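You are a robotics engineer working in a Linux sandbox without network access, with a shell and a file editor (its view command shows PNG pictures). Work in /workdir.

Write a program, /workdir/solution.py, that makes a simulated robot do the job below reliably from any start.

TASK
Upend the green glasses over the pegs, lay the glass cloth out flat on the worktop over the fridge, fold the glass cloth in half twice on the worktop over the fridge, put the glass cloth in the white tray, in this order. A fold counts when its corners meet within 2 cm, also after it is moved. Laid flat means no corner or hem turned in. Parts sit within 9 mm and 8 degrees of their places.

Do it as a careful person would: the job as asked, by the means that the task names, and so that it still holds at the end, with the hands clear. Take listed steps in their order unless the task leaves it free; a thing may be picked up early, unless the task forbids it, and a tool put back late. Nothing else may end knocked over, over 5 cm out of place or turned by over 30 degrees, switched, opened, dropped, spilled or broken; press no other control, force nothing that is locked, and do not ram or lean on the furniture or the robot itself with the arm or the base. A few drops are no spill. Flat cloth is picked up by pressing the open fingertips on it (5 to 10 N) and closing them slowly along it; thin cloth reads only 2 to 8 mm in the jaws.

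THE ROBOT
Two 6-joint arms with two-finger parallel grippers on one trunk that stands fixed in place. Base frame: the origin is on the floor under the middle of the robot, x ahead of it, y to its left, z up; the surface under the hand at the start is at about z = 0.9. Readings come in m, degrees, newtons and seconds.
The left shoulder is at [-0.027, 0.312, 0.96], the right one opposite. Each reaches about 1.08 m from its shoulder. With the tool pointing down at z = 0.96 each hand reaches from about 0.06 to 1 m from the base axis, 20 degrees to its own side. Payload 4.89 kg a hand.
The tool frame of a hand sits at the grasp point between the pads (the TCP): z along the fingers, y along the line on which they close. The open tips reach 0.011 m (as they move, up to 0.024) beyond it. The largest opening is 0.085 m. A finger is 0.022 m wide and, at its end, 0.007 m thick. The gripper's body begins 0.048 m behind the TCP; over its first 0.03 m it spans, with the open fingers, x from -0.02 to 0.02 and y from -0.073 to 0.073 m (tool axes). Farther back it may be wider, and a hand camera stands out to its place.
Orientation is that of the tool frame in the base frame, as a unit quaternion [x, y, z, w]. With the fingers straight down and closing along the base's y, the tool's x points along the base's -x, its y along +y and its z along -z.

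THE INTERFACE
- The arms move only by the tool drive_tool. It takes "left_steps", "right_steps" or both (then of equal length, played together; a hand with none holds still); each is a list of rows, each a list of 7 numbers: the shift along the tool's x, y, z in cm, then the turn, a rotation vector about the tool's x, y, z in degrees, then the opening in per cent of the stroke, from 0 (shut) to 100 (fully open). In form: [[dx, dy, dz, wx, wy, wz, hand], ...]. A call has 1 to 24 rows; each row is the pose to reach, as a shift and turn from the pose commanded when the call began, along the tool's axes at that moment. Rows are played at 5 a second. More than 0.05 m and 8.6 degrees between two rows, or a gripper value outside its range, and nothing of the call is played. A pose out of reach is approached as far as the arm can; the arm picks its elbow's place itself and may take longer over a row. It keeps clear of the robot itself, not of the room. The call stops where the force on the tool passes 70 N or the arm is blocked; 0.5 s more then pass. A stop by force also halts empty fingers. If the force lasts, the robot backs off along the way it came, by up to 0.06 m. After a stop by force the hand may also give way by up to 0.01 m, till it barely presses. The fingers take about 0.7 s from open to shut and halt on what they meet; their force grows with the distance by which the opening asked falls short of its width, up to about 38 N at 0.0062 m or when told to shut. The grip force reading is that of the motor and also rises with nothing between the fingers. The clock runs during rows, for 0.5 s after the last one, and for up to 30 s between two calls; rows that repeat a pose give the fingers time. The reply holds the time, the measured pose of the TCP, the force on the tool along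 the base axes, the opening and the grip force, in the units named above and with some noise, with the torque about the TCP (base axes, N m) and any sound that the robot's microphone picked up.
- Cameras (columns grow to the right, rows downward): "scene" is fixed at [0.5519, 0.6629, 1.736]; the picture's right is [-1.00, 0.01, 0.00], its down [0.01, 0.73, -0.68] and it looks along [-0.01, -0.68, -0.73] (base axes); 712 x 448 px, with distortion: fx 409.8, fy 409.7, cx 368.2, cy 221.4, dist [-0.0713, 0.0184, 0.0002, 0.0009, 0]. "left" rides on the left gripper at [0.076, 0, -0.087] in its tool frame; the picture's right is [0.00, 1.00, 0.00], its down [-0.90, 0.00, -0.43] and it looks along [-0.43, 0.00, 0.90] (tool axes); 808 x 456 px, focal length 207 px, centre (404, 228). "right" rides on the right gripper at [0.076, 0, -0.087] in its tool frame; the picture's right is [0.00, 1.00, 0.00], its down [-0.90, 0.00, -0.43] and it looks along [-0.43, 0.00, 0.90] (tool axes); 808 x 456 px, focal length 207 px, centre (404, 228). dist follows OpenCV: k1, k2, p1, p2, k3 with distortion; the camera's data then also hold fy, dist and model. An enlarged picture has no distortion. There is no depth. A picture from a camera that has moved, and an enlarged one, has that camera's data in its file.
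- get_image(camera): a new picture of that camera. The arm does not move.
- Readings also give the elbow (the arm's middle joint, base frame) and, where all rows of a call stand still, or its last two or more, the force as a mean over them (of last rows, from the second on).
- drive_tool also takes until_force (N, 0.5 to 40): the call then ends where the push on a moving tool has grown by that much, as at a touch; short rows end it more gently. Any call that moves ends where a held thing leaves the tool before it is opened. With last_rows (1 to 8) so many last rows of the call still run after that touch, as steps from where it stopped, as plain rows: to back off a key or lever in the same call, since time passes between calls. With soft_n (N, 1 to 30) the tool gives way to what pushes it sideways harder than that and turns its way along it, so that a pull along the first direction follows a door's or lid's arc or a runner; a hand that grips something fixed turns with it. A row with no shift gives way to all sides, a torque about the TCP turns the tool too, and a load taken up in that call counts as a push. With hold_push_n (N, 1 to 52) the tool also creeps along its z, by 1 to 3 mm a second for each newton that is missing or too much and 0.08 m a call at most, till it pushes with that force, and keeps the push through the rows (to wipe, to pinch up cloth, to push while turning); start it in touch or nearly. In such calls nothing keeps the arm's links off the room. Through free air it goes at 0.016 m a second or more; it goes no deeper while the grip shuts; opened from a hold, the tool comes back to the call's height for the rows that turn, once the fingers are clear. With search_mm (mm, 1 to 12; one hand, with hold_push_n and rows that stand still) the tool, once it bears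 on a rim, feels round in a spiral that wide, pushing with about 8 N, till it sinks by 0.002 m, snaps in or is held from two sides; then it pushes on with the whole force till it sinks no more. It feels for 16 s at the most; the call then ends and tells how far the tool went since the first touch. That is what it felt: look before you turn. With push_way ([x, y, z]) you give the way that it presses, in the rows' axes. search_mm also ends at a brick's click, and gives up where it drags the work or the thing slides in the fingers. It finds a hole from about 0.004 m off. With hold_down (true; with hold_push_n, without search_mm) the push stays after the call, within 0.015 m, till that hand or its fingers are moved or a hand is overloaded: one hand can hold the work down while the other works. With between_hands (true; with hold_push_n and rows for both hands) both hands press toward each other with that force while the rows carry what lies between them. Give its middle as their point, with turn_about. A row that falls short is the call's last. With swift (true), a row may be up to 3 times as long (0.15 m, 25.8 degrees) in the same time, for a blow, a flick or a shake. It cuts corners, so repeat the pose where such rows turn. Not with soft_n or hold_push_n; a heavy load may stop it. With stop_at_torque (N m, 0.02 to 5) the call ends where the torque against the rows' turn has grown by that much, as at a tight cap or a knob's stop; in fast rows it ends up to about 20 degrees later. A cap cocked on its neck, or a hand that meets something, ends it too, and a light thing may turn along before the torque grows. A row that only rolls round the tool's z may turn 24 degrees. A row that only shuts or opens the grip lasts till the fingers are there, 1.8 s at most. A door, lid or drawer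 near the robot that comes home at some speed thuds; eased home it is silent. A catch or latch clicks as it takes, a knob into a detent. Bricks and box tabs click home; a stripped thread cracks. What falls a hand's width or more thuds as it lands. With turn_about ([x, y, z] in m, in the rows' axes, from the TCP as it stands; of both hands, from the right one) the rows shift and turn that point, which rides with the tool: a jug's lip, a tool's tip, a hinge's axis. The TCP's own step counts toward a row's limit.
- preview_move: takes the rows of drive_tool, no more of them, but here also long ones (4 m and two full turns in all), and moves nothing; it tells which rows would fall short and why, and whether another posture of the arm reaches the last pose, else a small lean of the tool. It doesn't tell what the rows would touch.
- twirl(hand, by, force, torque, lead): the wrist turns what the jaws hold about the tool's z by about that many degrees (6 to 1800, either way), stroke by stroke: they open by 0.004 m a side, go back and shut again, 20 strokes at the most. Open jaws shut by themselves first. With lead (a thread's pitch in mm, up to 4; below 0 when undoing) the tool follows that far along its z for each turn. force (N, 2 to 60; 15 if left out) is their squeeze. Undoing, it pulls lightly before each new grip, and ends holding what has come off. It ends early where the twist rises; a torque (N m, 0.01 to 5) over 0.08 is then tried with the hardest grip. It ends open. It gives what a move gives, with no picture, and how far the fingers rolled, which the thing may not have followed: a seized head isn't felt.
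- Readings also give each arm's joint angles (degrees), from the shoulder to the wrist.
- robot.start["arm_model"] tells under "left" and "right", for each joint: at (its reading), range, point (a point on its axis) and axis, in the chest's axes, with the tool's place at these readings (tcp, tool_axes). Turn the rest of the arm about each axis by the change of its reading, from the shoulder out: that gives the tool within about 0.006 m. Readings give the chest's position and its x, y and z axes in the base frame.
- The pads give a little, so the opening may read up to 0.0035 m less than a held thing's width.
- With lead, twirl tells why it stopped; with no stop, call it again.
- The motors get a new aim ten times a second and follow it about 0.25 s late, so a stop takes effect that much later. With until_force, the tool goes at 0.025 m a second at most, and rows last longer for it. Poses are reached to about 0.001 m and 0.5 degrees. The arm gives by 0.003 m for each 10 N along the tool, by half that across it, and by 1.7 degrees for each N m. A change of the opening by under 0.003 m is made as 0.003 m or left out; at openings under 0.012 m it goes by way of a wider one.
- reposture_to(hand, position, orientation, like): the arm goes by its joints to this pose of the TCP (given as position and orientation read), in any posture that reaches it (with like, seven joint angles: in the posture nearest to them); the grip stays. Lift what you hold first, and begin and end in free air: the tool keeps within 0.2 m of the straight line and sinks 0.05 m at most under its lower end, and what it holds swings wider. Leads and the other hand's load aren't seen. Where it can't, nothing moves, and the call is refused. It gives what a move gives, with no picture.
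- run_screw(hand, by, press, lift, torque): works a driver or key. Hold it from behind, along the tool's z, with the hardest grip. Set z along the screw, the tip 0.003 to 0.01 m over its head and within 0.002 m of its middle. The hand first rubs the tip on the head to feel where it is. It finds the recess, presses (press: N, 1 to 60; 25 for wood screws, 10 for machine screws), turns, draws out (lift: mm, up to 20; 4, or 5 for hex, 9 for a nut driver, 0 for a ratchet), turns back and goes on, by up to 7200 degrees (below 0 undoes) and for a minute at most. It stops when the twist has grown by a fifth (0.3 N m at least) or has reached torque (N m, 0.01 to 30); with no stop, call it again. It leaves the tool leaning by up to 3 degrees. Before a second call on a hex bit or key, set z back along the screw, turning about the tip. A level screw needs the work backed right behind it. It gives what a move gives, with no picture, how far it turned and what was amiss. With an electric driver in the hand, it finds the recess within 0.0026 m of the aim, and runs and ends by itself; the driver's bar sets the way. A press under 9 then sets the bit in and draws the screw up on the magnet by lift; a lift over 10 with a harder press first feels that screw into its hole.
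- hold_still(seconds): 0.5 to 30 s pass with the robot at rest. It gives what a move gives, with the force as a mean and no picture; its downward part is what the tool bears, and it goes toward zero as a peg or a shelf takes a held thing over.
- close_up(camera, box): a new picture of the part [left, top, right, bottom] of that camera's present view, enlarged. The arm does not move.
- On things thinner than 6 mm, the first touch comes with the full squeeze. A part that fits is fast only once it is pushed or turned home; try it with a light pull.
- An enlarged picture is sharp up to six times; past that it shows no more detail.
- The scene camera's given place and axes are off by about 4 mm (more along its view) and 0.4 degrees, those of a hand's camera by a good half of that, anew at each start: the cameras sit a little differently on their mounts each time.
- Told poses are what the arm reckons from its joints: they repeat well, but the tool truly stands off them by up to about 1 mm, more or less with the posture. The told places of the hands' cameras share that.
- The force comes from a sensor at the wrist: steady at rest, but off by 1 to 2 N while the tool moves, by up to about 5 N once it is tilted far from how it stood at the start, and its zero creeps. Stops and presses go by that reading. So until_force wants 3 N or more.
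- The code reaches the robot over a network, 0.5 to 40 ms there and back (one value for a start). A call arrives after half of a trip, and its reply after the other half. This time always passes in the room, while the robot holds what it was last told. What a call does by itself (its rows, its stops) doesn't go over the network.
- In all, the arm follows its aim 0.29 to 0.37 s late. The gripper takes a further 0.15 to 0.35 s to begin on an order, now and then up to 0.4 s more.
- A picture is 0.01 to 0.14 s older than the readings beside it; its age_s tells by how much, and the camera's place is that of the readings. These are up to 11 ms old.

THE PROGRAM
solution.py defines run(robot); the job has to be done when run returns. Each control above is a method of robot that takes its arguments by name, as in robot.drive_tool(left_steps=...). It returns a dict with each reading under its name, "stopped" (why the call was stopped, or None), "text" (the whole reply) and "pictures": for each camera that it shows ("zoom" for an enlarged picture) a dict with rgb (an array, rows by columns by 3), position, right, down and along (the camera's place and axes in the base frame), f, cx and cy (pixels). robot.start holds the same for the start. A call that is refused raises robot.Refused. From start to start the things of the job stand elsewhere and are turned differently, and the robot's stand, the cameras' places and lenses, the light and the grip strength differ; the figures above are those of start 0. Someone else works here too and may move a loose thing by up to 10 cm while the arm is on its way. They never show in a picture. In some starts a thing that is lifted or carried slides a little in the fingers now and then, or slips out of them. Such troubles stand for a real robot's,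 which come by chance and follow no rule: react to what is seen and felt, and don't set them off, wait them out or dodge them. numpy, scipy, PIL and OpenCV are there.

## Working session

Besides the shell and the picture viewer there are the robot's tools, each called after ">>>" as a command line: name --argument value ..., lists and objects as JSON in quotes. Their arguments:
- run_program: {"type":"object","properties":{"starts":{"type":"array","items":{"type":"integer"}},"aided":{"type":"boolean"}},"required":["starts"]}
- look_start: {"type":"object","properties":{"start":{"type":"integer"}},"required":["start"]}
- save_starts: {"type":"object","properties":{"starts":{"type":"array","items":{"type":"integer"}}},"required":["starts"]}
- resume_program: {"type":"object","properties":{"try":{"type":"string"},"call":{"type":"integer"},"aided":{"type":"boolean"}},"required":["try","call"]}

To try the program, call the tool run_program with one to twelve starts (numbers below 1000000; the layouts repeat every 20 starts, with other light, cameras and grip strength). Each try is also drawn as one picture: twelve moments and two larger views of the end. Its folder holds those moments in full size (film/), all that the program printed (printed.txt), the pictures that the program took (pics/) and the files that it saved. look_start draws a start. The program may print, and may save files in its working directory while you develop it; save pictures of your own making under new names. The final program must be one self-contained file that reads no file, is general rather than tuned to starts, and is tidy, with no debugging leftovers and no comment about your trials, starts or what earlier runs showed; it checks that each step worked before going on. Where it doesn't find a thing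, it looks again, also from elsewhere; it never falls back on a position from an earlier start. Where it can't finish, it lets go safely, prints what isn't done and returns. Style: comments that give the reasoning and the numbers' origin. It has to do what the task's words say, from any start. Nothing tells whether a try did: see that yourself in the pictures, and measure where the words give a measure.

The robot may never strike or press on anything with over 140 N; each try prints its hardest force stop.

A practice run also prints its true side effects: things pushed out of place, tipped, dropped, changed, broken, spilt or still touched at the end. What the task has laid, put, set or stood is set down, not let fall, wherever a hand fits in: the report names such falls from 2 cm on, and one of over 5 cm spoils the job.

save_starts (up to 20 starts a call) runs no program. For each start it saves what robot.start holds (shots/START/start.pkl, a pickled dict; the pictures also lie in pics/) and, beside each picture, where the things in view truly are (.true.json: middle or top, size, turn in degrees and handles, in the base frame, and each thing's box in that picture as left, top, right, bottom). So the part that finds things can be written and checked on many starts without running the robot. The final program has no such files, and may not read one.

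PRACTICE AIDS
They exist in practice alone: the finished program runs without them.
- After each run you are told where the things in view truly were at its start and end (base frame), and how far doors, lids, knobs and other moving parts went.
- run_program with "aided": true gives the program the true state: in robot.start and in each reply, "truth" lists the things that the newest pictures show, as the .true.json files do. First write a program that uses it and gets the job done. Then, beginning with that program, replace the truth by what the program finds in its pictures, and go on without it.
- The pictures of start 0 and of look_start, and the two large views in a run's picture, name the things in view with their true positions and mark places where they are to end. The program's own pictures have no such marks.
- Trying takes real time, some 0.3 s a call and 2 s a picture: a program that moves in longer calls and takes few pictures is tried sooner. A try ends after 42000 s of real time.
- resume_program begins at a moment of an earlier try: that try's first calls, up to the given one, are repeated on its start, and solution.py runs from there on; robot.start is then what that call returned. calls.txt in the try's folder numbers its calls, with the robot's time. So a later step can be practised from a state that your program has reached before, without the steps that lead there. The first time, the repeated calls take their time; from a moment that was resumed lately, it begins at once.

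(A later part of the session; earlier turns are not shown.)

```bash
cd /workdir && ls && wc -l src/*.py && cat src/d_glass.py
```

```text
__pycache__
ed.py
exp
final.sh
final_062.py
final_072.py
final_076.py
gl.py
lg.sh
lint.py
log.txt
m.sh
mk.sh
mont.py
pics
runs
sh.sh
shots
show.sh
solution.py
src
src_037
src_041
src_045
src_050
src_051
src_053
src_054
src_055
src_056
src_057
src_060
src_061
src_062
src_072
src_076
start0
t_a.py
t_c.py
t_c1.py
t_c2.py
t_c3.py
t_c4.py
t_c5.py
t_c6.py
t_c7.py
t_c8.py
t_c9.py
t_ca.py
t_cb.py
t_cc.py
t_cd.py
t_ce.py
t_cf.py
t_cg.py
t_ch.py
t_ci.py
t_cj.py
t_ck.py
t_cl.py
t_cm.py
t_cn.py
t_corner.py
t_cp.py
t_dr.py
t_dry.py
t_dry2.py
t_dry3.py
t_dry4.py
t_dry5.py
t_el.py
t_f.py
t_f2.py
t_fa.py
t_fb.py
t_fc.py
t_free.py
t_fz.py
t_fz2.py
t_g.py
t_g2.py
t_gl.py
t_gm.py
t_hand.py
t_hang.py
t_ik.py
t_ik2.py
t_j.py
t_j2.py
t_j3.py
t_j4.py
t_j5.py
t_j6.py
t_j7.py
t_j8.py
t_j9.py
t_k.py
t_k2.py
t_k3.py
t_k4.py
t_k5.py
t_l.py
t_l1.py
t_last.py
t_m.py
t_o.py
t_ov.py
t_p2.py
t_pair.py
t_pics.py
t_pin.py
t_pin2.py
t_plan.py
t_r.py
t_r2.py
t_s.py
t_sh.py
t_sl.py
t_slip.py
t_sp.py
t_st.py
t_tab.py
t_tip.py
t_tr2.py
t_tr3.py
t_tray.py
t_tw.py
t_two.py
t_v.py
t_w.py
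t_w2.py
t_w3.py
t_w4.py
t_w5.py
t_w6.py
t_w7.py
t_x1.py
t_x2.py
t_x3.py
t_x4.py
t_x5.py
t_x6.py
t_y1.py
t_y2.py
t_y3.py
t_y4.py
t_y5.py
t_y6.py
t_y7.py
t_z1.py
t_z2.py
t_z3.py
t_z4.py
t_z5.py
t_z6.py
t_z7.py
t_z8.py
tools.py
truth.jsonl
v
   364 src/a_core.py
    79 src/b_room.py
   524 src/c_sight.py
   326 src/d_glass.py
   753 src/e_cloth.py
    22 src/f_run.py
  2068 total


# One hand cannot upend a glass between its neighbours and the wall. So the right hand lifts it by its
# top, the left one takes its middle here and rolls it over, and the right one takes it back by its foot.
# At this height the turning glass and both hands pass over any glass that still stands.
MEETING = Pose([0.55, -0.02, 1.125], down(-70, 52))
UPWARD = -MEETING.R[:, 0]
MEETING_AXES = np.array([MEETING.R[:, 1], np.cross(UPWARD, MEETING.R[:, 1]), UPWARD]).T
# From the first two places the right hand's camera sees every rim from nearly above, and the whole board.
# The other two are for a second look.
GLASS_LOOKOUTS = ((0.63, -0.19, 1.23), (0.73, -0.41, 1.21)), ((0.76, -0.2, 1.21), (0.57, -0.38, 1.23))
# Open worktop that both hands reach, for laying down a fallen glass; and where a hand waits while the other works.
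CLEARING = np.array([0.52, 0.1])
WAITING = {"left": Pose([0.45, 0.42, 1.22], down()), "right": Pose([0.45, -0.42, 1.22], down())}
LEFT_WAY_IN = Pose([0.45, 0.2, 1.22], down(-30, 20))
# 10 mm under the glass's width gives the full squeeze, and little to undo if nothing is there.
GRIP_OPENING = 0.038
# How each hand may take a fallen glass: how far along it, how far short of its axis, rolled and leaning by how much.
GRASPS = {"left": ([0], [0.002], [0], [0]),
          "right": (np.linspace(-0.05, 0.05, 5), (0.002, 0.011), range(-168, 181, 12), range(-45, 46, 15))}


def meeting(lean, off=0.0):
    """The right hand at the upper end of the glass whose middle is at the meeting place, or `off` it."""
    return Pose(MEETING.p + UPWARD * (GLASS_HEIGHT / 2 - GRIP_DEPTH + off), MEETING_AXES @ down(0, lean))


def rolled(degrees):
    return Pose(MEETING.p, MEETING.R @ spin(Z, -degrees))


class GlassWork:
    """Upends the glasses over the pegs."""

    def __init__(self, body):
        self.body, self.board, self.tray, self.lean, self.vacant = body, None, None, 0.0, HUB[:2]
        self.filled, self.standing, self.fallen, self.missed, self.pictures, self.count = [], [], [], [], [], 0
        self.hub_joints = body.arms["right"].solve(stack([Pose(HUB, down())]), body.joints("right")[None])[0][0]

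    @functools.cache
    def approaches(self, post, opening, leans=LEANS):
        return Approaches(self.body.arms["right"], self.hub_joints, post, post[2], opening, leans)

    @staticmethod
    def post(xy, level):
        """A glass as (x, y, top), rounded to 4 mm so that the ways worked out for it serve after the next look."""
        return (*np.round(xy / 0.004) * 0.004, level + GLASS_HEIGHT)

    def upended(self):
        return [self.post(self.board.peg(j), BOARD_TOP) for j in self.filled]

    def upright(self):
        return [self.post(xy, TABLE) for xy in self.standing] + self.upended()

    def in_the_way(self):
        """The glasses as posts, with three of them under each fallen one."""
        fallen = [tuple(place + GLASS_RADIUS * Z) for glass in self.fallen for place in glass.core[::6]]
        return self.upright() + fallen

    def free_pegs(self):
        return [j for j in range(len(PEG_STEPS)) if j not in self.filled]

    def open_pegs(self):
        """The free pegs that no fallen glass lies against, or else all the free ones."""
        places, free = [place[:2] for glass in self.fallen for place in glass.core], self.free_pegs()
        return [j for j in free if all(norm(place - self.board.peg(j)) > 2 * GLASS_RADIUS for place in places)] or free

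    def holds(self, side):
        return GRIP_OPENING + 0.003 < self.body.width(side) < 2 * GLASS_RADIUS + 0.006

    def check_hold(self, side):
        if not self.holds(side):
            raise Trouble("the %s hand holds no glass" % side)

    def doubt(self, xy, complaint):
        """A near look has missed a glass. If a second survey finds it at the same place, it is that look that errs."""
        if all(norm(xy - place) > 0.006 for place in self.missed):
            self.missed.append(xy)
            raise Trouble(complaint)

    def grip(self, side):
        self.body.jaws(4, **{side: GRIP_OPENING})
        self.check_hold(side)

    def survey(self):
        """Find the board and the glasses, and see that those put on the pegs are there."""
        body, pictures, self.fallen = self.body, [], []
        body.opening["right"] = 0.0
        for lookouts in GLASS_LOOKOUTS:
            for lookout in sorted(lookouts, key=lambda lookout: norm(lookout - body.aim["right"].p)):
                body.go(right=Pose(lookout, down()))
                pictures.append(body.look("right", [144, 0, 664, 294]))
                dev_glass(body, "survey")  # dev
            self.board = find_board(pictures, self.board)
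            if self.board is not None:
                self.standing = find_glasses(pictures, self.board)
                self.filled = [j for j in self.filled if not seen_bare(pictures, self.board.peg(j))]
                self.count = max(self.count, len(self.standing) + len(self.filled))
                print("   seen", mm(self.board.middle), round(self.board.yaw, 1), *map(mm, self.standing), self.filled)  # dev
                if len(self.standing) + len(self.filled) >= len(PEG_STEPS):
                    return
        if self.board is None:
            raise Trouble("the peg board is not in sight")
        self.tray, self.pictures = find_tray(pictures, self.tray), pictures
        for glass in find_fallen(pictures, self.upright()):
            # One that has slipped from the fingers over its peg is where it belongs.
            pegs = [j for j in self.free_pegs() if np.abs(glass.core[:, :2] - self.board.peg(j)).max() < 0.016]
            if pegs and glass.middle[2] < PEG_TOP + 0.01:
                self.filled += pegs
            else:
                self.fallen.append(glass)
        self.count = max(self.count, len(self.upright()) + len(self.fallen))

    def take(self, xy, yaw):
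        """Lift a glass by its top, looking twice on the way down in case it has been moved."""
        body, R = self.body, down(yaw, self.lean)
        body.opening["right"] = TAKE_OPENING
        for height in (CARRY, TABLE + GLASS_HEIGHT + 0.05):
            body.go(right=Pose(at(xy, height), R))
            seen = find_rim(body.look("right"), xy)
            dev_glass(body, "hover")  # dev
            if seen is None:
                self.doubt(xy, "the glass is no longer where it stood")
            # From low down a leaning hand sees the rim too flatly to place it better.
            xy = seen if height == CARRY and seen is not None else xy
        on = Pose(at(xy, TABLE + GLASS_HEIGHT - GRIP_DEPTH), R)
        if body.play(body.tracks({"right": [on]}, 0.01), until_force=6):
            raise Trouble("the fingers met something above the glass")
        self.grip("right")
        body.go(right=[on.shifted(0.02 * Z), Pose(at(xy, CARRY), R), Pose(HUB, down(0, self.lean))])
        self.check_hold("right")

    def turn_over(self, new_lean):
        body, lean = self.body, self.lean
        body.go(right=[meeting(lean, 0.03), meeting(lean)])
        body.go(step=0.025, left=MEETING)
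        self.grip("left")
        body.jaws(right=TAKE_OPENING)
        body.go(right=[meeting(lean, 0.09), meeting(new_lean, 0.09)])
        body.go(turn=15, left=[rolled(90), rolled(180)])
        self.take_over(180, new_lean)

    def take_over(self, roll, lean):
        """The right hand takes the glass by its foot from the left one."""
        body = self.body
        self.check_hold("left")
        body.look("right"); dev_glass(body, "rolled")  # dev
        body.go(step=0.02, right=meeting(lean))
        self.grip("right")
        self.lean = lean
        body.jaws(left=TAKE_OPENING)
        body.go(left=rolled(roll).back(0.12))
        body.go(turn=15, left=[rolled(roll / 2).back(0.12), MEETING.back(0.12)])
        body.go(right=meeting(lean, 0.03))

    def lay_down(self, side, lean=0.0):
        """Lay a glass in the clearing. At this lean the hand holds it level; one that leans back turns, for reach."""
        body, R = self.body, down(20 * SIGNS[side] + 2 * min(lean, 0), lean)
        over, near, on = [Pose(at(CLEARING, z), R) for z in (CARRY, TABLE + 0.11, TABLE + GLASS_RADIUS - 0.002)]
        body.go(**{side: [over, near]})
        body.play(body.tracks({side: [on]}, 0.005), until_force=5)
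        body.jaws(**{side: TAKE_OPENING})
        body.go(**{side: over})

    def grasp(self, side, glass):
        """(gap, way, lean, flip) for a hand's best way to a fallen glass; the angles are against the glass's axes."""
        body, axes = self.body, np.array([glass.axis, glass.across, glass.back]).T
        grasps = np.array(list(itertools.product(*GRASPS[side], (0, 180))))
        on = stack([Pose(glass.middle + along * glass.axis, axes @ spin(X, roll) @ down(flip, lean)).back(shy)
                    for along, shy, roll, lean, flip in grasps])
        steep = on.R[:, 2, 2] < -0.55
        grasps, on = grasps[steep], on[steep]
        start = stack([Pose(HUB * (1, -SIGNS[side], 1), down(20 * SIGNS[side]))] * len(grasps))
        way = [start, Pose(on.back(0.06).p * (1, 1, 0) + CARRY * Z, on.R), on.back(0.06), on]
        sound, _, balls = body.arms[side].trace(way, body.joints(side), FALLEN_OPENING, steps=3)
        # The worktop's level is known 3 mm better than the places of the things on it.
        gaps = [np.where(sound, wall_gap(balls), -0.1), (balls[0][..., 2] - balls[1]).min(1) - TABLE + 0.003]
        gaps += [post_gap(balls, np.array(post), post[2]) for post in self.upright()]
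        gaps += [post_gap(balls, self.board.peg(j), PEG_TOP, PEG_RADIUS) for j in self.free_pegs()]
        gaps += [thing.gap(balls) for thing in (self.board, self.tray, *self.fallen) if thing is not None]
        cost = np.exp(-np.array(gaps) / 0.004).sum(0) + np.abs(grasps[:, :4]) @ (2, 10, 0.002, 0.002)
        i = np.argmin(cost + 0.01 * np.linalg.norm(start.turn_to(on), axis=1))
        return np.min(gaps, 0)[i], [leg[i] for leg in way], *grasps[i, 3:]

    def pick_up(self):
        """Take up a fallen glass, the uppermost first; False if neither hand has room at any.

        The left hand holds it as it does in turning one over. What it cannot take so, the right hand lays out for it.
        """
        body = self.body
        for glass, side in itertools.product(sorted(self.fallen, key=lambda glass: -glass.middle[2]), SIDES):
            if side == "right" or glass.flat:
                (gap, way, lean, flip), other = self.grasp(side, glass), SIDES[side == "left"]
                say("   grasp", side, mm(glass.middle), round(glass.yaw), round(glass.slope), round(gap, 3), lean, mm(way[3].p - glass.middle))  # dev
                # While glasses stand, upending them may make more room; after that the hand has to feel its way in.
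                if gap > (0.003 if self.standing else -0.004) and body.room(
                        {side: [body.aim[side], *way], other: [WAITING[other]]}, FALLEN_OPENING, []) > 0.002:
                    break
        else:
            return False
        body.opening.update(left=FALLEN_OPENING, right=FALLEN_OPENING)
        body.go(**{other: WAITING[other]})
        body.go(**{side: way[:2]})
        if glass.cover(stray_green([body.look(side)], [], []))[0] < 0.3:
            self.doubt(glass.middle[:2], "the fallen glass has rolled away")
        dev_glass(body, "astride")  # dev
        body.go(**{side: way[2]})
        body.play(body.tracks({side: way[3:]}, 0.01), until_force=6)
        if norm(body.pose(side).p - way[3].p) > 0.01:
            body.go(**{side: way[2]})
            raise Trouble("the fingers met something beside the fallen glass")
        self.grip(side)
        self.fallen.remove(glass)
        body.go(**{side: [way[3].shifted(0.02 * Z), Pose(at(way[3].p, CARRY), way[3].R), way[0]]})
        self.check_hold(side)
        if side == "right":
            self.lay_down(side, lean)
            body.go(right=Pose(HUB, down()))
            body.opening["left"] = TAKE_OPENING
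            body.go(left=[LEFT_WAY_IN, MEETING.back(0.12)])
            return True
        roll = 180 * (abs(wrapped(glass.yaw + flip - glass.foot(self.pictures))) > 90)
        free = {j: self.post(self.board.peg(j), BOARD_TOP) for j in self.open_pegs()}
        (*_, lean), peg = max((self.approaches(free[j], LEAVE_OPENING).best(self.in_the_way()), j) for j in free)
        body.opening["right"] = TAKE_OPENING
        body.go(left=[rolled(90).back(0.06), rolled(roll).back(0.06), rolled(roll)])
        body.go(right=[Pose(HUB + (0, -0.1, 0.05), down(0, lean)), meeting(lean, 0.09)])
        self.take_over(roll, lean)
        self.put(peg)
        return True

    def hover(self, xy, level):
        """Carry the held glass over a place, with the hand turned so that it will have room down there."""
        yaw = self.approaches(self.post(xy, level), LEAVE_OPENING, (self.lean,)).best(self.in_the_way())[2]
        self.body.go(right=Pose(at(xy, CARRY), down(yaw, self.lean)))
        self.check_hold("right")

    def set_down(self, level, leeway=0.03):
        """Lower the held glass till it touches; let go only if it then stands on this level.

        It may have slid up to 3 cm in the fingers; a touch above that is a peg's head.
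        """
        body, over, seat = self.body, self.body.aim["right"], level + GLASS_HEIGHT - GRIP_DEPTH
        touched = body.play(body.tracks({"right": [Pose(at(over.p, seat - 0.03), over.R)]}, 0.005), until_force=5)
        print("   seat", round(1000 * (body.pose("right").p[2] - seat)), body.force("right"), bool(touched))  # dev
        self.check_hold("right")
        stands = bool(touched) and body.pose("right").p[2] < seat + leeway
        if stands:
            body.jaws(right=LEAVE_OPENING)
        body.go(right=over)
        return stands

    def put(self, peg):
        """Set the glass over a peg, looking on the way in case the board has been moved."""
        body = self.body
        for _ in range(4):
            body.go(right=Pose(HUB, down(0, self.lean)))
            board, pictures = self.board, [body.look("right")]
            dev_glass(body, "hub")  # dev
            self.hover(board.peg(peg), BOARD_TOP)
            self.board = find_board(pictures + [body.look("right")], board)
            dev_glass(body, "over peg")  # dev
            if self.board is board and self.set_down(BOARD_TOP):
                self.filled.append(peg)
                return
        raise Trouble("the glass does not go over its peg")

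    def recover(self):
        """After a mishap: get both hands clear, and put a glass that is still held back on the worktop."""
        body = self.body
        body.note(body.robot.hold_still(seconds=0.5))
        held = [side for side in SIDES if body.opening[side] == GRIP_OPENING and self.holds(side)]
        if "right" not in held:
            body.jaws(right=TAKE_OPENING)
            body.go(right=Pose(at(body.aim["right"].p, CARRY), body.aim["right"].R))
            body.go(right=WAITING["right"])
        if held == ["left"]:
            body.go(left=Pose(at(body.aim["left"].p, CARRY), body.aim["left"].R))
            self.lay_down("left")
        body.jaws(left=TAKE_OPENING)
        if norm(body.aim["left"].p - MEETING.p) < 0.1:
            body.go(left=body.aim["left"].back(0.12))
        body.go(left=[Pose(at(body.aim["left"].p, max(CARRY, body.aim["left"].p[2])), body.aim["left"].R),
                      rolled(90).back(0.12), MEETING.back(0.12)])
        if "right" in held:
            body.go(right=[Pose(at(body.aim["right"].p, CARRY), body.aim["right"].R), Pose(HUB, down(0, self.lean))])
            self.hover(self.vacant, TABLE)
            if not self.set_down(TABLE, GLASS_HEIGHT / 2):
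                raise Trouble("the glass cannot be set down")

    def upend_one(self):
        free, posts = self.open_pegs(), self.in_the_way()
        glasses = posts[:len(self.standing)]
        pegs = [self.post(self.board.peg(j), BOARD_TOP) for j in free]
        takes = [self.approaches(post, TAKE_OPENING) for post in glasses]
        puts = [self.approaches(post, LEAVE_OPENING) for post in pegs]
        i, j = plan_order(takes, puts, glasses, pegs, posts[len(glasses):])
        others = posts[:i] + posts[i + 1:]
        (yaw, lean), new_lean = takes[i].best(others)[2:], puts[j].best(others)[3]
        print("glass", mm(self.standing[i]), round(takes[i].best(others)[1], 3), yaw, lean, "peg", free[j], np.array(puts[j].best(others)[1:]))  # dev
        self.vacant, self.lean = self.standing.pop(i), lean
        self.take(self.vacant, yaw)
        self.turn_over(new_lean)
        self.put(free[j])

    def upend_all(self):
        body = self.body
        body.opening["left"] = TAKE_OPENING
        body.go(left=[LEFT_WAY_IN, MEETING.back(0.12)])
        for _ in range(20):
            self.survey()
            if len(self.filled) == len(PEG_STEPS):
                break
            try:
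                if self.pick_up():
                    continue
                if not self.standing:
                    break
                self.upend_one()
            except Trouble as trouble:
                print("Going on with the glasses, though %s." % trouble)
                say("glass:", str(trouble)[:60])  # dev
                self.recover()
        if not self.filled or len(self.filled) < min(self.count, len(PEG_STEPS)):
            raise Trouble("%d of %d glasses are on the pegs" % (len(self.filled), self.count))
        body.go(left=[LEFT_WAY_IN, LOOKOUTS["left"]])
```

```bash
cd /workdir && cat src/c_sight.py
```

```text
class Map:
    """A level patch of the room as a raster: rows run along x, columns along y."""

    def __init__(self, xs, ys, cell=0.001):
        self.origin, self.cell = np.array([xs[0], ys[0]], float), cell
        self.xy = np.stack(np.meshgrid(np.arange(*xs, cell), np.arange(*ys, cell), indexing="ij"), -1)

    @classmethod
    def around(cls, xy, half, cell=0.001):
        return cls((xy[0] - half, xy[0] + half), (xy[1] - half, xy[1] + half), cell)

    def places(self, cells):
        return self.origin + self.cell * np.asarray(cells, float)

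    def disc(self, radius):
        size = 2 * round(radius / self.cell) + 1
        return cv2.getStructuringElement(cv2.MORPH_ELLIPSE, (size, size))


# The wood's grain reads up to 0.3 in paleness, the cloth in the shade 0.55.
CLOTH_LIKE = 0.44
SAMPLES = Map((FRONT_EDGE + 0.02, 0.98), (-0.56, 0.38), 0.005).xy


def against_wood(picture):
    """How much yellower and how much redder than the bare worktop each pixel is, whatever the light's colour."""
    yellow, red = [picture.sample(tone, SAMPLES, TABLE) for tone in picture.tones[1:]]
    # The wood is the reddest large surface; the cloth may cover more than half of what is seen.
    wood = red >= np.nanpercentile(red, 65) if np.isfinite(red).any() else np.ones(red.shape, bool)
    return picture.tones[1] - np.median(yellow[wood]), picture.tones[2] - np.median(red[wood])


def paleness(picture):
    """0 on the wood and about 1 on the cloth and the tray, which are 0.25 less yellow."""
    return against_wood(picture)[0] / -0.25


def clothness(picture):
    """Paleness without the lamps' sheen, which adds white to the wood's yellow where the cloth covers it up."""
    pale, light = paleness(picture), np.exp(2.2 * picture.tones[0])
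    seen = picture.sample(pale, SAMPLES, TABLE)
    white = np.median(seen[seen > 0.75]) if (seen > 0.75).any() else 1.0
    yellow = (light * (1 - np.exp(2.2 * 0.25 * (pale - white)))).astype(np.float32)
    # The sheen is up to 0.1 rad across; round it the wood shows how much yellow the light gives there.
    window = np.ones((int(0.2 * picture.K[0, 0]) | 1,) * 2, np.uint8)
    wood = np.maximum(cv2.dilate(cv2.GaussianBlur(yellow, (0, 0), 3), window), 0.3 * light)
    return np.where(yellow > 0.55 * wood, 0, pale)


def greenness(picture):
    """0 on the wood, the cloth and the wall; 1 where green glass adds 0.2 of yellow over red."""
    yellow, red = against_wood(picture)
    return (yellow - red) / 0.2


class Box:
    """Where a box-shaped thing stands. `size` is its length, its width and the levels of its top and its foot."""

    def __init__(self, size, x, y, yaw):
        self.size, self.middle, self.yaw = size, np.array([x, y], float), yaw
        self.axes = np.array([heading(yaw)[:2], heading(yaw + 90)[:2]])

    def covers(self, xy, margin):
        return (np.abs((xy - self.middle) @ self.axes.T) < np.array(self.size[:2]) / 2 + margin).all(-1)

    def peg(self, index):
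        return self.middle + PEG_STEPS[index] * self.axes[0]

    def gap(self, balls):
        """For each way, the least gap between its balls and the box's sides."""
        middles, radii = balls
        out = np.abs((middles[..., :2] - self.middle) @ self.axes.T) - np.array(self.size[:2]) / 2
        aside = np.maximum(np.linalg.norm(np.maximum(out, 0), axis=-1), -out.max(-1))
        return (np.hypot(aside, np.maximum(middles[..., 2] - self.size[2], 0)) - radii).min(-1)

    def contrast(self, views):
        """The mean step across its outline in the views (picture, image that is 1 on the thing), side by side."""
        steps = []
        for axis, sign in itertools.product((0, 1), (1, -1)):
            out, half = sign * self.axes[axis], self.size[axis] / 2
            along = self.size[1 - axis] * self.axes[1 - axis]
            edge = self.middle + half * out + np.linspace(-0.42, 0.42, 24)[:, None] * along
            probes = edge + np.array([-0.005, -0.003, -0.001, 0.001, 0.003, 0.005])[:, None, None] * out
            for picture, image in views:
                faces_camera = (picture.p[:2] - self.middle) @ out > half
                seen = picture.sample(image, probes, self.size[3 if faces_camera else 2])
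                steps.append(np.nan_to_num(seen[:3].mean(0) - seen[3:].mean(0)).mean())
        return float(np.mean(steps))


def find_box(views, size, area, yaws, known):
    """The box whose outline stands out best. One that is `known` stays unless another place fits clearly better."""
    with np.errstate(invalid="ignore"):
        layers = np.array([picture.sample(image, area.xy, size[2]) for picture, image in views])
        plan = np.nan_to_num(np.nansum(layers - 0.5, 0) / np.isfinite(layers).sum(0)).astype(np.float32)
    patch, options = Map.around((0, 0), 0.2, area.cell).xy + area.cell / 2, []
    for yaw in yaws:
        inner, outline, outer = [Box(size, 0, 0, yaw).covers(patch, margin) for margin in (-0.016, 0, 0.016)]
        fit = cv2.filter2D(plan, -1, (2.0 * outline - inner - outer).astype(np.float32), borderType=cv2.BORDER_CONSTANT)
        options.append((fit.max(), *area.places(np.unravel_index(fit.argmax(), fit.shape)), yaw))
    start = np.array(max(options)[1:])
    best = optimize.minimize(lambda place: -Box(size, *place).contrast(views), start, method="Nelder-Mead",
                             options={"initial_simplex": start + np.eye(4, 3) * (0.004, 0.004, 1.5), "maxfev": 120})
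    found, contrast = Box(size, *best.x), -best.fun
    if known and (contrast < max(0.2, 2 * known.contrast(views)) or norm(found.middle - known.middle) < 0.012):
        return known
    return found if contrast > 0.1 else None


def find_board(pictures, known=None):
    """The peg board is 0.09 yellower than the worktop; what lies behind glass tells nothing."""
    views = []
    for picture in pictures:
        yellow, red = against_wood(picture)
        views.append((picture, np.where(red < -0.1, np.nan, np.clip(yellow / 0.09, 0, 1))))
    return find_box(views, BOARD, Map((0.55, 1.06), (-0.6, 0.15), 0.004), range(-130, -49, 4), known)


def find_tray(pictures, known=None):
    views = [(picture, np.clip(paleness(picture), 0, 1)) for picture in pictures]
    return find_box(views, TRAY, Map((FRONT_EDGE, 0.85), (SIDE_WALL, -0.15), 0.004), range(-32, 33, 4), known)


def rims(picture, area):
    """How well a glass's rim fits at each place: a thin dark ring, 0.14 m over the worktop."""
    dark = np.minimum(cv2.morphologyEx(picture.tones[0], cv2.MORPH_BLACKHAT, np.ones((7, 7), np.uint8)) / 0.12, 1)
    dark = np.nan_to_num(picture.sample(dark, area.xy, TABLE + GLASS_HEIGHT))
    # The camera's place is only known to a few millimetres, which makes the ring up to 1 mm larger or smaller.
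    radii = RIM_RADIUS + np.arange(-0.0015, 0.0016, 0.0005)
    on = [ring_mean(dark, radius - 0.0007, radius + 0.0007) for radius in radii]
    return np.max(on, 0) - (ring_mean(dark, 0.016, 0.0195) + ring_mean(dark, 0.027, 0.03)) / 2


def ring_mean(plan, inner, outer):
    """The mean over a ring round each place of a millimetre raster."""
    radius = np.hypot(*np.mgrid[-30:31, -30:31]) / 1000
    ring = ((radius >= inner) & (radius < outer)).astype(np.float32)
    return cv2.filter2D(plan, -1, ring / ring.sum(), borderType=cv2.BORDER_CONSTANT)


def find_glasses(pictures, board):
    """Where glasses stand off the board: rims with green inside."""
    area, found = Map((0.4, 0.9), (SIDE_WALL, 0.15)), []
    for picture in pictures:
        fit = rims(picture, area)
        green = np.nan_to_num(picture.sample(np.clip(greenness(picture), 0, 2), area.xy, TABLE + GLASS_HEIGHT))
        peaks = (fit > 0.5) & (fit == ndimage.maximum_filter(fit, 31))
        for cell in np.argwhere(peaks & (ring_mean(green, 0, RIM_RADIUS) > 0.4)):
            if not board.covers(area.places(cell), 0.012):
                found.append((fit[tuple(cell)], area.places(cell)))
    glasses = []
    for fit, xy in sorted(found, key=lambda item: -item[0]):
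        if all(norm(xy - other) > 2 * GLASS_RADIUS - 0.004 for other in glasses):
            glasses.append(xy)
    return glasses


class Fallen:
    """A glass in any pose: its middle, and the heading and the slope of its axis."""

    def __init__(self, x, y, z, yaw, slope):
        self.middle, self.yaw, self.slope = np.array([x, y, z]), yaw, slope
        self.axis, self.across, self.back = (spin(Z, yaw) @ spin(Y, -slope)).T
        self.core = self.middle + np.linspace(-0.06, 0.06, 13)[:, None] * self.axis
        # From the camera's errors, heights come out up to 8 mm off.
        self.flat = self.core[:, 2].max() < TABLE + GLASS_RADIUS + 0.009

    def gap(self, balls):
        """For each way, the least gap between its balls and the glass."""
        off, radii = balls[0] - self.middle, balls[1]
        aside = np.maximum(np.hypot(off @ self.across, off @ self.back) - GLASS_RADIUS, 0)
        return (np.hypot(aside, np.maximum(np.abs(off @ self.axis) - GLASS_HEIGHT / 2, 0)) - radii).min(-1)

    def cover(self, views, margin=0.0):
        """For each of the views (picture, image), the image's sum over the silhouette, as a share of its side view."""
        rim = self.middle + (GLASS_RADIUS + margin) * RING @ [self.across, self.back]
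        rims = np.concatenate([rim + sign * (GLASS_HEIGHT / 2 + margin) * self.axis for sign in (1, -1)])
        shares = []
        for picture, image in views:
            outline = cv2.convexHull(np.clip(16 * picture.pixels(rims), -1e5, 1e5).astype(np.int32))
            mask = cv2.fillConvexPoly(np.zeros(image.shape, np.uint8), outline, 1, shift=4)
            pixel = (self.middle - picture.p) @ picture.R[:, 2] / picture.K[0, 0]
            slant = unit(self.middle - picture.p) @ picture.R[:, 2]
            shares.append(cv2.mean(image, mask)[0] * cv2.countNonZero(mask) * pixel ** 2 * slant)
        return np.array(shares) / (2 * GLASS_RADIUS * GLASS_HEIGHT)

    def fitted(self, views):
        """The pose near this one that is green inside, is not green just outside, and stays over the worktop."""
        def misfit(pose):
            glass = Fallen(*pose)
            sunk = max(TABLE + GLASS_RADIUS * abs(glass.back[2]) - glass.core[:, 2].min(), 0)
            return np.sum(glass.cover(views, 0.005) - 2 * glass.cover(views)) + 200 * sunk

        pose = np.r_[self.middle, self.yaw, self.slope]
        for size in (1.0, 0.4):
            simplex = pose + size * np.eye(6, 5) * (0.01, 0.01, 0.01, 12, 12)
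            pose = optimize.minimize(misfit, pose, method="Nelder-Mead",
                                     options={"initial_simplex": simplex, "maxfev": 120}).x
        return Fallen(*pose[:2], TABLE + GLASS_RADIUS, pose[3], 0) if Fallen(*pose).flat else Fallen(*pose)

    def foot(self, pictures):
        """The heading of a flat glass's foot: the thick base makes a dark wedge in each flank, 19 mm from the end."""
        flank, depths = Map((0.04, 0.062), (0.011, 0.024)).xy, []
        for picture, signs in itertools.product(pictures, ((1, 1), (1, -1), (-1, 1), (-1, -1))):
            places = self.middle + (flank * signs) @ [self.axis, self.across]
            light = picture.sample(picture.tones[0], places[..., :2], self.middle[2])
            depths.append(np.median(light) - np.percentile(light, 8))
        ahead, behind = np.reshape(depths, (-1, 2, 2)).min(2).T
        print("   wedges", ahead, behind)  # dev
        return wrapped(self.yaw + 180 * (np.nansum(behind - ahead) > 0))


def stray_green(pictures, posts, fallen):
    """Views that are 1 on green glass and -1 off it; 0 where a hand or one of the known glasses is."""
    known = [at(post, z) for post in posts for z in np.arange(TABLE + 0.01, post[2], 0.01)]
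    known += [place for glass in fallen for place in glass.core]
    return [(picture, np.where(picture.behind(known, [GLASS_RADIUS + 0.003] * len(known)), 0,
                               np.clip((greenness(picture) - 0.7) / 0.3, -1, 1)).astype(np.float32))
            for picture in pictures]


def find_fallen(pictures, posts):
    """The glasses other than the upright ones in `posts`: rods that all pictures show green."""
    area, found = Map((FRONT_EDGE, BACK_WALL), (SIDE_WALL, 0.4), 0.008), []
    origin = at(area.origin, TABLE + GLASS_RADIUS)
    angles = list(itertools.product(range(0, 360, 15), (0, 12, 25, 40, 55, 70, 90)))
    rods = np.array([Fallen(0, 0, 0, *pair).core[1::2] for pair in angles]) / area.cell
    while len(posts) + len(found) < len(PEG_STEPS):
        views = stray_green(pictures, posts, found)
        votes = np.nan_to_num([[picture.sample(image, area.xy, origin[2] + level * area.cell)
                                for level in range(18)] for picture, image in views])
        # One picture that shows no green at a place outweighs three that do.
        green = ndimage.gaussian_filter(np.minimum(votes, 3 * votes).sum(0).transpose(1, 2, 0), (1, 1, 0))
        cells = np.argwhere(green > 0.5)
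        if not len(cells):
            break
        cells = cells[::1 + len(cells) // 3000]
        fit = ndimage.map_coordinates(green, (cells[:, None, None] + rods).T, order=1, cval=-9).mean(0)
        rod, cell = np.unravel_index(fit.argmax(), fit.shape)
        glass = Fallen(*(origin + area.cell * cells[cell]), *angles[rod]).fitted(views)
        print("   fallen", mm(glass.middle), round(glass.yaw), round(glass.slope), glass.cover(views))  # dev
        if np.sort(glass.cover(views))[-2] < 0.3:
            break
        found.append(glass)
    # Where two glasses overlap in a picture, each is placed better once the other is known.
    return [glass.fitted(stray_green(pictures, posts, set(found) - {glass})) for glass in found]


def seen_bare(pictures, peg):
    """Whether the pictures show this peg, and none of them shows green glass over it."""
    greens = [picture.sample(greenness(picture), peg + 0.01 * RING[None], level)
              for picture in pictures for level in (BOARD_TOP + 0.03, PEG_TOP - 0.01)]
    in_sight = sum(np.isfinite(green).all() for green in greens) >= 2
    return in_sight and not any((green > 1).mean() > 0.3 for green in greens)


def find_rim(picture, xy):
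    """The middle of a rim within 12 mm of this place, or None."""
    area = Map.around(xy, 0.045)
    fit = np.where(np.linalg.norm(area.xy - xy, axis=-1) < 0.012, rims(picture, area), 0)
    return area.places(np.unravel_index(fit.argmax(), fit.shape)) if fit.max() > 0.38 else None


def outline_of(mask, area):
    """The outline of a mask's largest patch, anticlockwise from above, in metres."""
    contours = cv2.findContours(mask.astype(np.uint8), cv2.RETR_EXTERNAL, cv2.CHAIN_APPROX_NONE)[0]
    if not contours:
        return None
    points = area.places(max(contours, key=cv2.contourArea)[:, 0, ::-1])
    return points if cv2.contourArea(points.astype(np.float32), True) > 0 else points[::-1]


def line_through(points):
    along_x, along_y, x, y = cv2.fitLine(points.astype(np.float32), cv2.DIST_L1, 0, 1e-4, 1e-3).ravel()
    return np.array([x, y], float), np.array([along_x, along_y], float)


def cross(a, b):
    return a[..., 0] * b[..., 1] - a[..., 1] * b[..., 0]


class Corner:
    """A corner's tip and the heading into it; its first edge lies clockwise of the second, by `angle`.

    `free` is how far both edges run straight, which tells how much of it lies open.
    """

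    def __init__(self, tip_xy, inward, angle=90.0, long_first=None, free=0.0, match=0.0):
        self.p, self.heading, self.angle = np.array(tip_xy[:2], float), inward, angle
        self.long_first, self.free, self.match, self.inward = long_first, free, match, heading(inward)[:2]

    def edge(self, first):
        return self.heading + (-0.5 if first else 0.5) * self.angle

    def length(self, first):
        return CLOTH_LENGTH if self.long_first == first else CLOTH_WIDTH

    def leads_to(self, place, first):
        """The odds that this edge of an open corner ends at a spur there, going by its bearing and its distance."""
        if not self.match:
            return 0.0
        inside = wrapped(bearing(place - self.p) - self.edge(first)) * (1 if first else -1)
        share = norm(place - self.p) / self.length(first)
        return float(-25 < inside < 15 and share < 1.04) * min(2.5 * share - 1.2, 1.0)

    def moved(self, tip_xy):
        return Corner(tip_xy, self.heading, self.angle, self.long_first, self.free, self.match)


INSIDE_CORNER = np.arange(0.006, 0.05, 0.001)


def lines_match(red, first):
    """How well a corner's patch correlates with red lines across its rows, 40 mm apart from `first` on.

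    The outline may miss the red hem, which shifts them by up to 9 mm and slants them a little.
    """
    def match(shift, slope):
        off = (INSIDE_CORNER[:, None] + slope * (INSIDE_CORNER - 0.025) - first - shift + 0.02) % 0.04 - 0.02
        lines = np.exp(-0.5 * (off / 0.002) ** 2)
        return unit(lines - lines.mean()).ravel() @ unit(red - red.mean()).ravel()

    return max(itertools.starmap(match, itertools.product(np.arange(-0.009, 0.0055, 0.001), (-0.1, 0, 0.1))))


def true_corner(outline, index, pictures):
    """The cloth's own corner at this point of its outline, or None where folds make the bend.

    The red lines are 40 mm apart. One runs along each long edge, and the first cross line lies 20 mm
    from the short edge: so the lines tell an own corner, and which of its edges is the long one.
    """
    point, reach = outline[index], np.arange(7, 36)
    lines = [line_through(outline[(index + s * reach) % len(outline)]) for s in (1, -1)]
    u, v = [way * np.sign(way @ (on - point)) for on, way in lines]
    angle = math.degrees(math.atan2(cross(u, v), u @ v))
    if not 62 < angle < 118:
        return None
    meet = lines[0][0] + u * cross(lines[1][0] - lines[0][0], v) / cross(u, v)
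    if norm(meet - point) > 0.011:
        return None
    patch = meet + INSIDE_CORNER[:, None, None] * u + INSIDE_CORNER[None, :, None] * v
    for picture in sorted(pictures, key=lambda picture: norm(picture.p[:2] - point)):
        red = picture.sample(picture.tones[2], patch, TABLE + 0.002)
        if np.isnan(red).any():
            continue
        # Open corners match by 0.8 or more; folds seldom reach 0.7.
        first, second = [(lines_match(rows, 0.02) + lines_match(rows.T, 0.04)) / math.sqrt(2) for rows in (red, red.T)]
        if max(first, second) > 0.7:
            edges = [outline[(index + s * np.arange(7, 90)) % len(outline)] - meet for s in (1, -1)]
            free = min((edge @ way)[np.cumsum(np.abs(cross(edge, way)) > 0.007) == 0].max(initial=0)
                       for edge, way in zip(edges, (u, v)))
            return Corner((meet + point) / 2, bearing(u + v), angle, bool(first > second), free, max(first, second))
    return None


class Sheet:
    """The cloth as it lies: its outline, the box round it, and those of its own corners that lie open."""

    def __init__(self, outline, pictures):
        self.outline, self.pictures = outline, pictures
        self.area = cv2.contourArea(outline.astype(np.float32))
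        self.share = self.area / (CLOTH_LENGTH * CLOTH_WIDTH)
        middle, _, angle = cv2.minAreaRect(outline.astype(np.float32))
        self.middle, self.yaw = np.array(middle, float), (angle + 45) % 90 - 45
        # Anticlockwise: near left, near right, far right, far left.
        self.ends = [Corner(outline[np.argmin(outline @ heading(inward)[:2])], inward)
                     for inward in self.yaw - 45 + 90 * np.arange(4)]
        self.sides = np.array([norm(self.ends[(i + 1) % 4].p - self.ends[i].p) for i in range(4)])
        self.width, self.depth = self.sides[0::2].mean(), self.sides[1::2].mean()
        self.overhangs = (outline[:, 0] < FRONT_EDGE + 0.0105).sum() > 40
        ahead, behind = np.roll(outline, -18, 0) - outline, np.roll(outline, 18, 0) - outline
        bend = np.arctan2(cross(ahead, behind), (ahead * behind).sum(1)) % (2 * math.pi)
        sharp = np.flatnonzero((bend < math.radians(130)) & (bend == ndimage.minimum_filter1d(bend, 41, mode="wrap")))
        self.corners = []
        for corner in filter(None, (true_corner(outline, i, pictures) for i in sharp)):
            if all(norm(corner.p - known.p) > 0.02 for known in self.corners):
                self.corners.append(corner)

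    def near_ends(self):
        return {side: end.p for side, end in zip(SIDES, self.ends)}

    def red_line(self, about):
        """How far behind the near hem the red line runs that is about this far from it; the pattern is off centre."""
        forward, picture = heading(self.yaw)[:2], self.pictures[0]
        ahead, aside = (self.outline - self.ends[0].p) @ forward, cross(forward, self.outline - self.middle)
        hem = self.outline[(ahead < 0.015) & (np.abs(aside) < self.width / 2 - 0.025)]
        if not len(hem):
            return about
        behind = about + np.arange(-0.012, 0.012, 0.0005)
        red = picture.sample(picture.tones[2], hem[:, None] + behind[:, None] * forward, TABLE + 0.003)
        return reddest(behind, red) or about

    def spurs(self):
        """Where the outline juts out, the farthest from the middle first: these are often bunched-up corners."""
        ahead, behind = np.roll(self.outline, -50, 0), np.roll(self.outline, 50, 0)
        inward = (ahead + behind) / 2 - self.outline
        jut = np.linalg.norm(inward, axis=1) * np.sign(cross(ahead - self.outline, behind - self.outline))
        jut = ndimage.gaussian_filter1d(jut, 2, mode="wrap")
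        peaks = np.flatnonzero((jut > 0.018) & (jut == ndimage.maximum_filter1d(jut, 81, mode="wrap")))
        spurs = [Corner(self.outline[i], bearing(inward[i]), 0.0, free=jut[i]) for i in peaks]
        return sorted(spurs, key=lambda spur: -norm(spur.p - self.middle))

    def far_hold(self):
        """The farthest place on it, within reach, where open fingers (0.1 m across) both bear on it, or nearly."""
        mask = np.zeros(WORKTOP.xy.shape[:2], np.uint8)
        cells = np.round((self.outline - WORKTOP.origin) / WORKTOP.cell).astype(np.int32)
        cv2.fillPoly(mask, [cells[:, ::-1].copy()], 1)
        depth = ndimage.distance_transform_edt(mask) * WORKTOP.cell
        merit = np.minimum(depth, 0.06) + 0.05 * (depth - np.abs(WORKTOP.xy[..., 0] - 0.66))
        return WORKTOP.places(np.unravel_index(merit.argmax(), merit.shape))

    def slant(self):
        """By how much the far hem lies to the left of where it would be in a rectangle."""
        near, far = self.ends[0].p + self.ends[1].p, self.ends[2].p + self.ends[3].p
        return (far - near) / 2 @ unit(self.ends[0].p - self.ends[1].p + self.ends[3].p - self.ends[2].p)

    def curl(self, pictures):
        """How much higher than the far corners a near one stands, from a left and a right picture.

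        The two cameras are about as far apart as they are high, so a raised tip seems shifted by its height.
        """
        shifts = []
        for end in self.ends:
            area = Map.around(end.p + 0.02 * end.inward, 0.07)
            outlines = [pale_outline([picture], area, np.zeros(area.xy.shape[:2], bool)) for picture in pictures]
            left, right = [end.p if seen is None else seen[np.argmin(seen @ end.inward)] for seen in outlines]
            shifts.append(right[1] - left[1])
        print("   curl", mm(shifts))  # dev
        return max(shifts[:2]) - np.mean(shifts[2:])

    def is_folded(self, layers):
        """It has the size of a half or a quarter: the outline shows no layer that stands out by more than 2 cm."""
        size = np.array([CLOTH_WIDTH / 2, 2 * CLOTH_LENGTH / layers])
        off = np.sort(self.sides) - np.repeat(size, 2) + 0.005
        return np.abs(off).max() < 0.022 and 0.9 < self.area / size.prod() < 1.08

    def is_flat(self, ironings):
        """All four corners lie open, and no hem is turned in: the outline keeps to their straight joins.

        The cameras make a flat cloth 0.92 to 0.97 of its area and up to 25 mm short; the more often it has
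        been ironed without change, the likelier the fault is theirs, or a kink's that stands up.
        """
        corners = np.array([end.p for end in self.ends], np.float32)
        dents = [cv2.pointPolygonTest(corners, tuple(map(float, point)), True) for point in self.outline[::5]]
        print("   dent", round(1000 * max(dents)), round(1000 * min(dents)))  # dev
        # 3 mm behind its tip a corner is up to 18 mm across; a turned-in tip leaves it blunter.
        blunt = max(np.ptp(cross(self.outline[(self.outline - end.p) @ end.inward < 0.003], end.inward))
                    for end in self.ends)
        print("   blunt", round(1000 * blunt))  # dev
        doubt = min(ironings, 7)
        full = np.sort(self.sides) > np.repeat([CLOTH_WIDTH, CLOTH_LENGTH], 2) - 0.027 - 0.001 * doubt
        # A tip that only curls up hides its red lines, but stays sharp.
        open_corners = len(self.corners) + (blunt < 0.014 or doubt > 5)
        return (open_corners >= 4 and self.share > 0.928 - 0.003 * doubt and full.all()
                and max(dents) < 0.02 and (blunt < 0.02 or doubt == 7)
                and (corners > (0.325, -0.235)).all() and (corners < (0.815, 0.355)).all())


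def pale_outline(pictures, area, without):
    """The largest pale patch in the first picture; the others fill its blind spots and rule out the lamp's glare."""
    views = [picture.sample(clothness(picture), area.xy, TABLE + 0.002) for picture in pictures]
    pale, possible = views[0], ~without & (area.xy[..., 0] > FRONT_EDGE + 0.009)
    for view in views[1:]:
        possible &= cv2.dilate((~(view < CLOTH_LIKE)).astype(np.uint8), area.disc(0.004)) > 0
        pale = np.where(np.isnan(pale), view, pale)
    mask = cv2.morphologyEx(((pale > CLOTH_LIKE) & possible).astype(np.uint8), cv2.MORPH_CLOSE, area.disc(0.002))
    outline = outline_of(cv2.morphologyEx(mask, cv2.MORPH_OPEN, area.disc(0.002)), area)
    return outline if outline is not None and len(outline) > 100 else None


def cloth_in(tray, picture):
    """The folded cloth's red lines fill the tray's floor, and nothing pale lies on the wood round the rim."""
    area = Map.around(tray.middle, 0.19)
    red = np.nan_to_num(picture.sample(picture.tones[2], area.xy, TABLE + 0.014))
    lines = (cv2.morphologyEx(red, cv2.MORPH_TOPHAT, area.disc(0.006)) > 0.06).astype(np.uint8)
    # The lines are 40 mm apart, so that no place on the cloth is more than 20 mm from one.
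    covered = cv2.morphologyEx(lines, cv2.MORPH_CLOSE, area.disc(0.03))[tray.covers(area.xy, -0.025)].mean()
    wood = (area.xy > (FRONT_EDGE + 0.025, tray.middle[1] - 0.05)).all(-1)
    around = wood & tray.covers(area.xy, 0.04) & ~tray.covers(area.xy, 0.012)
    outside = (picture.sample(clothness(picture), area.xy, TRAY_TOP)[around] > CLOTH_LIKE).mean()
    print("   in tray", round(covered, 2), round(outside, 3))  # dev
    return covered > 0.6 and outside < 0.05


def steepest_rise(places, lines):
    """Where the rows of `lines` rise most steeply, and by how much in 3 mm, going by the median of what is seen."""
    profile = np.ma.median(np.ma.masked_invalid(lines), 0).filled(np.nan)
    slope = np.nan_to_num(ndimage.gaussian_filter1d(profile, 2, order=1, mode="nearest"))
    return float(places[slope.argmax()]), 6 * slope.max()


def reddest(places, lines):
    """Where the rows of `lines` cross a red line, or None."""
    profile = np.ma.masked_invalid(lines).mean(0).filled(0)
    profile = ndimage.gaussian_filter1d(profile - np.median(profile), 3)
    return float(places[profile.argmax()]) if profile.max() > 0.03 else None


def find_overhang(picture, corner, outward, line):
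    """Where a corner that juts over the worktop's edge would lie if it did not droop, and the camera's error along x.

    The worktop's edge is at a known place, which gives that error. The hem itself is hard to tell from the
    floor, so it is reckoned from the red line that runs `line` behind it. None if the edges are not seen.
    """
    xs, outs = FRONT_EDGE + np.arange(-0.03, 0.08, 0.0005), np.arange(-0.07, 0.07, 0.0005)
    places = np.stack(np.meshgrid(xs, corner[1] + outward * outs, indexing="ij"), -1)
    yellow = picture.sample(picture.tones[1], places, TABLE)
    red = picture.sample(picture.tones[2], places, TABLE + 0.003)
    # The side hem is sought right behind the edge, or farther in where a lamp's sheen bleaches the wood.
    rises = [steepest_rise(outs, yellow[np.abs(xs - FRONT_EDGE - behind) < 0.008])
             for behind in (0.016, 0.034, 0.052, 0.07)]
    side, border = max(rises, key=lambda rise: min(rise[1], 0.12))
    edge, wood = steepest_rise(xs, yellow[:, outs > min(side + 0.012, 0.06)].T)
    print("   over", round(wood, 2), round(border, 2), round(1000 * side))  # dev
    if min(wood, border) < 0.05 or abs(edge - FRONT_EDGE) > 0.012 or abs(side) > 0.045:
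        return None
    hem, error = corner[0], edge - FRONT_EDGE
    if line:
        near = np.abs(xs - error - hem - line) < 0.019
        seen = reddest(xs[near], red[near][:, np.abs(outs - side + 0.026) < 0.012].T)
        hem = seen - error - line if seen else hem
    return np.array([hem, corner[1] + outward * side]), error
```

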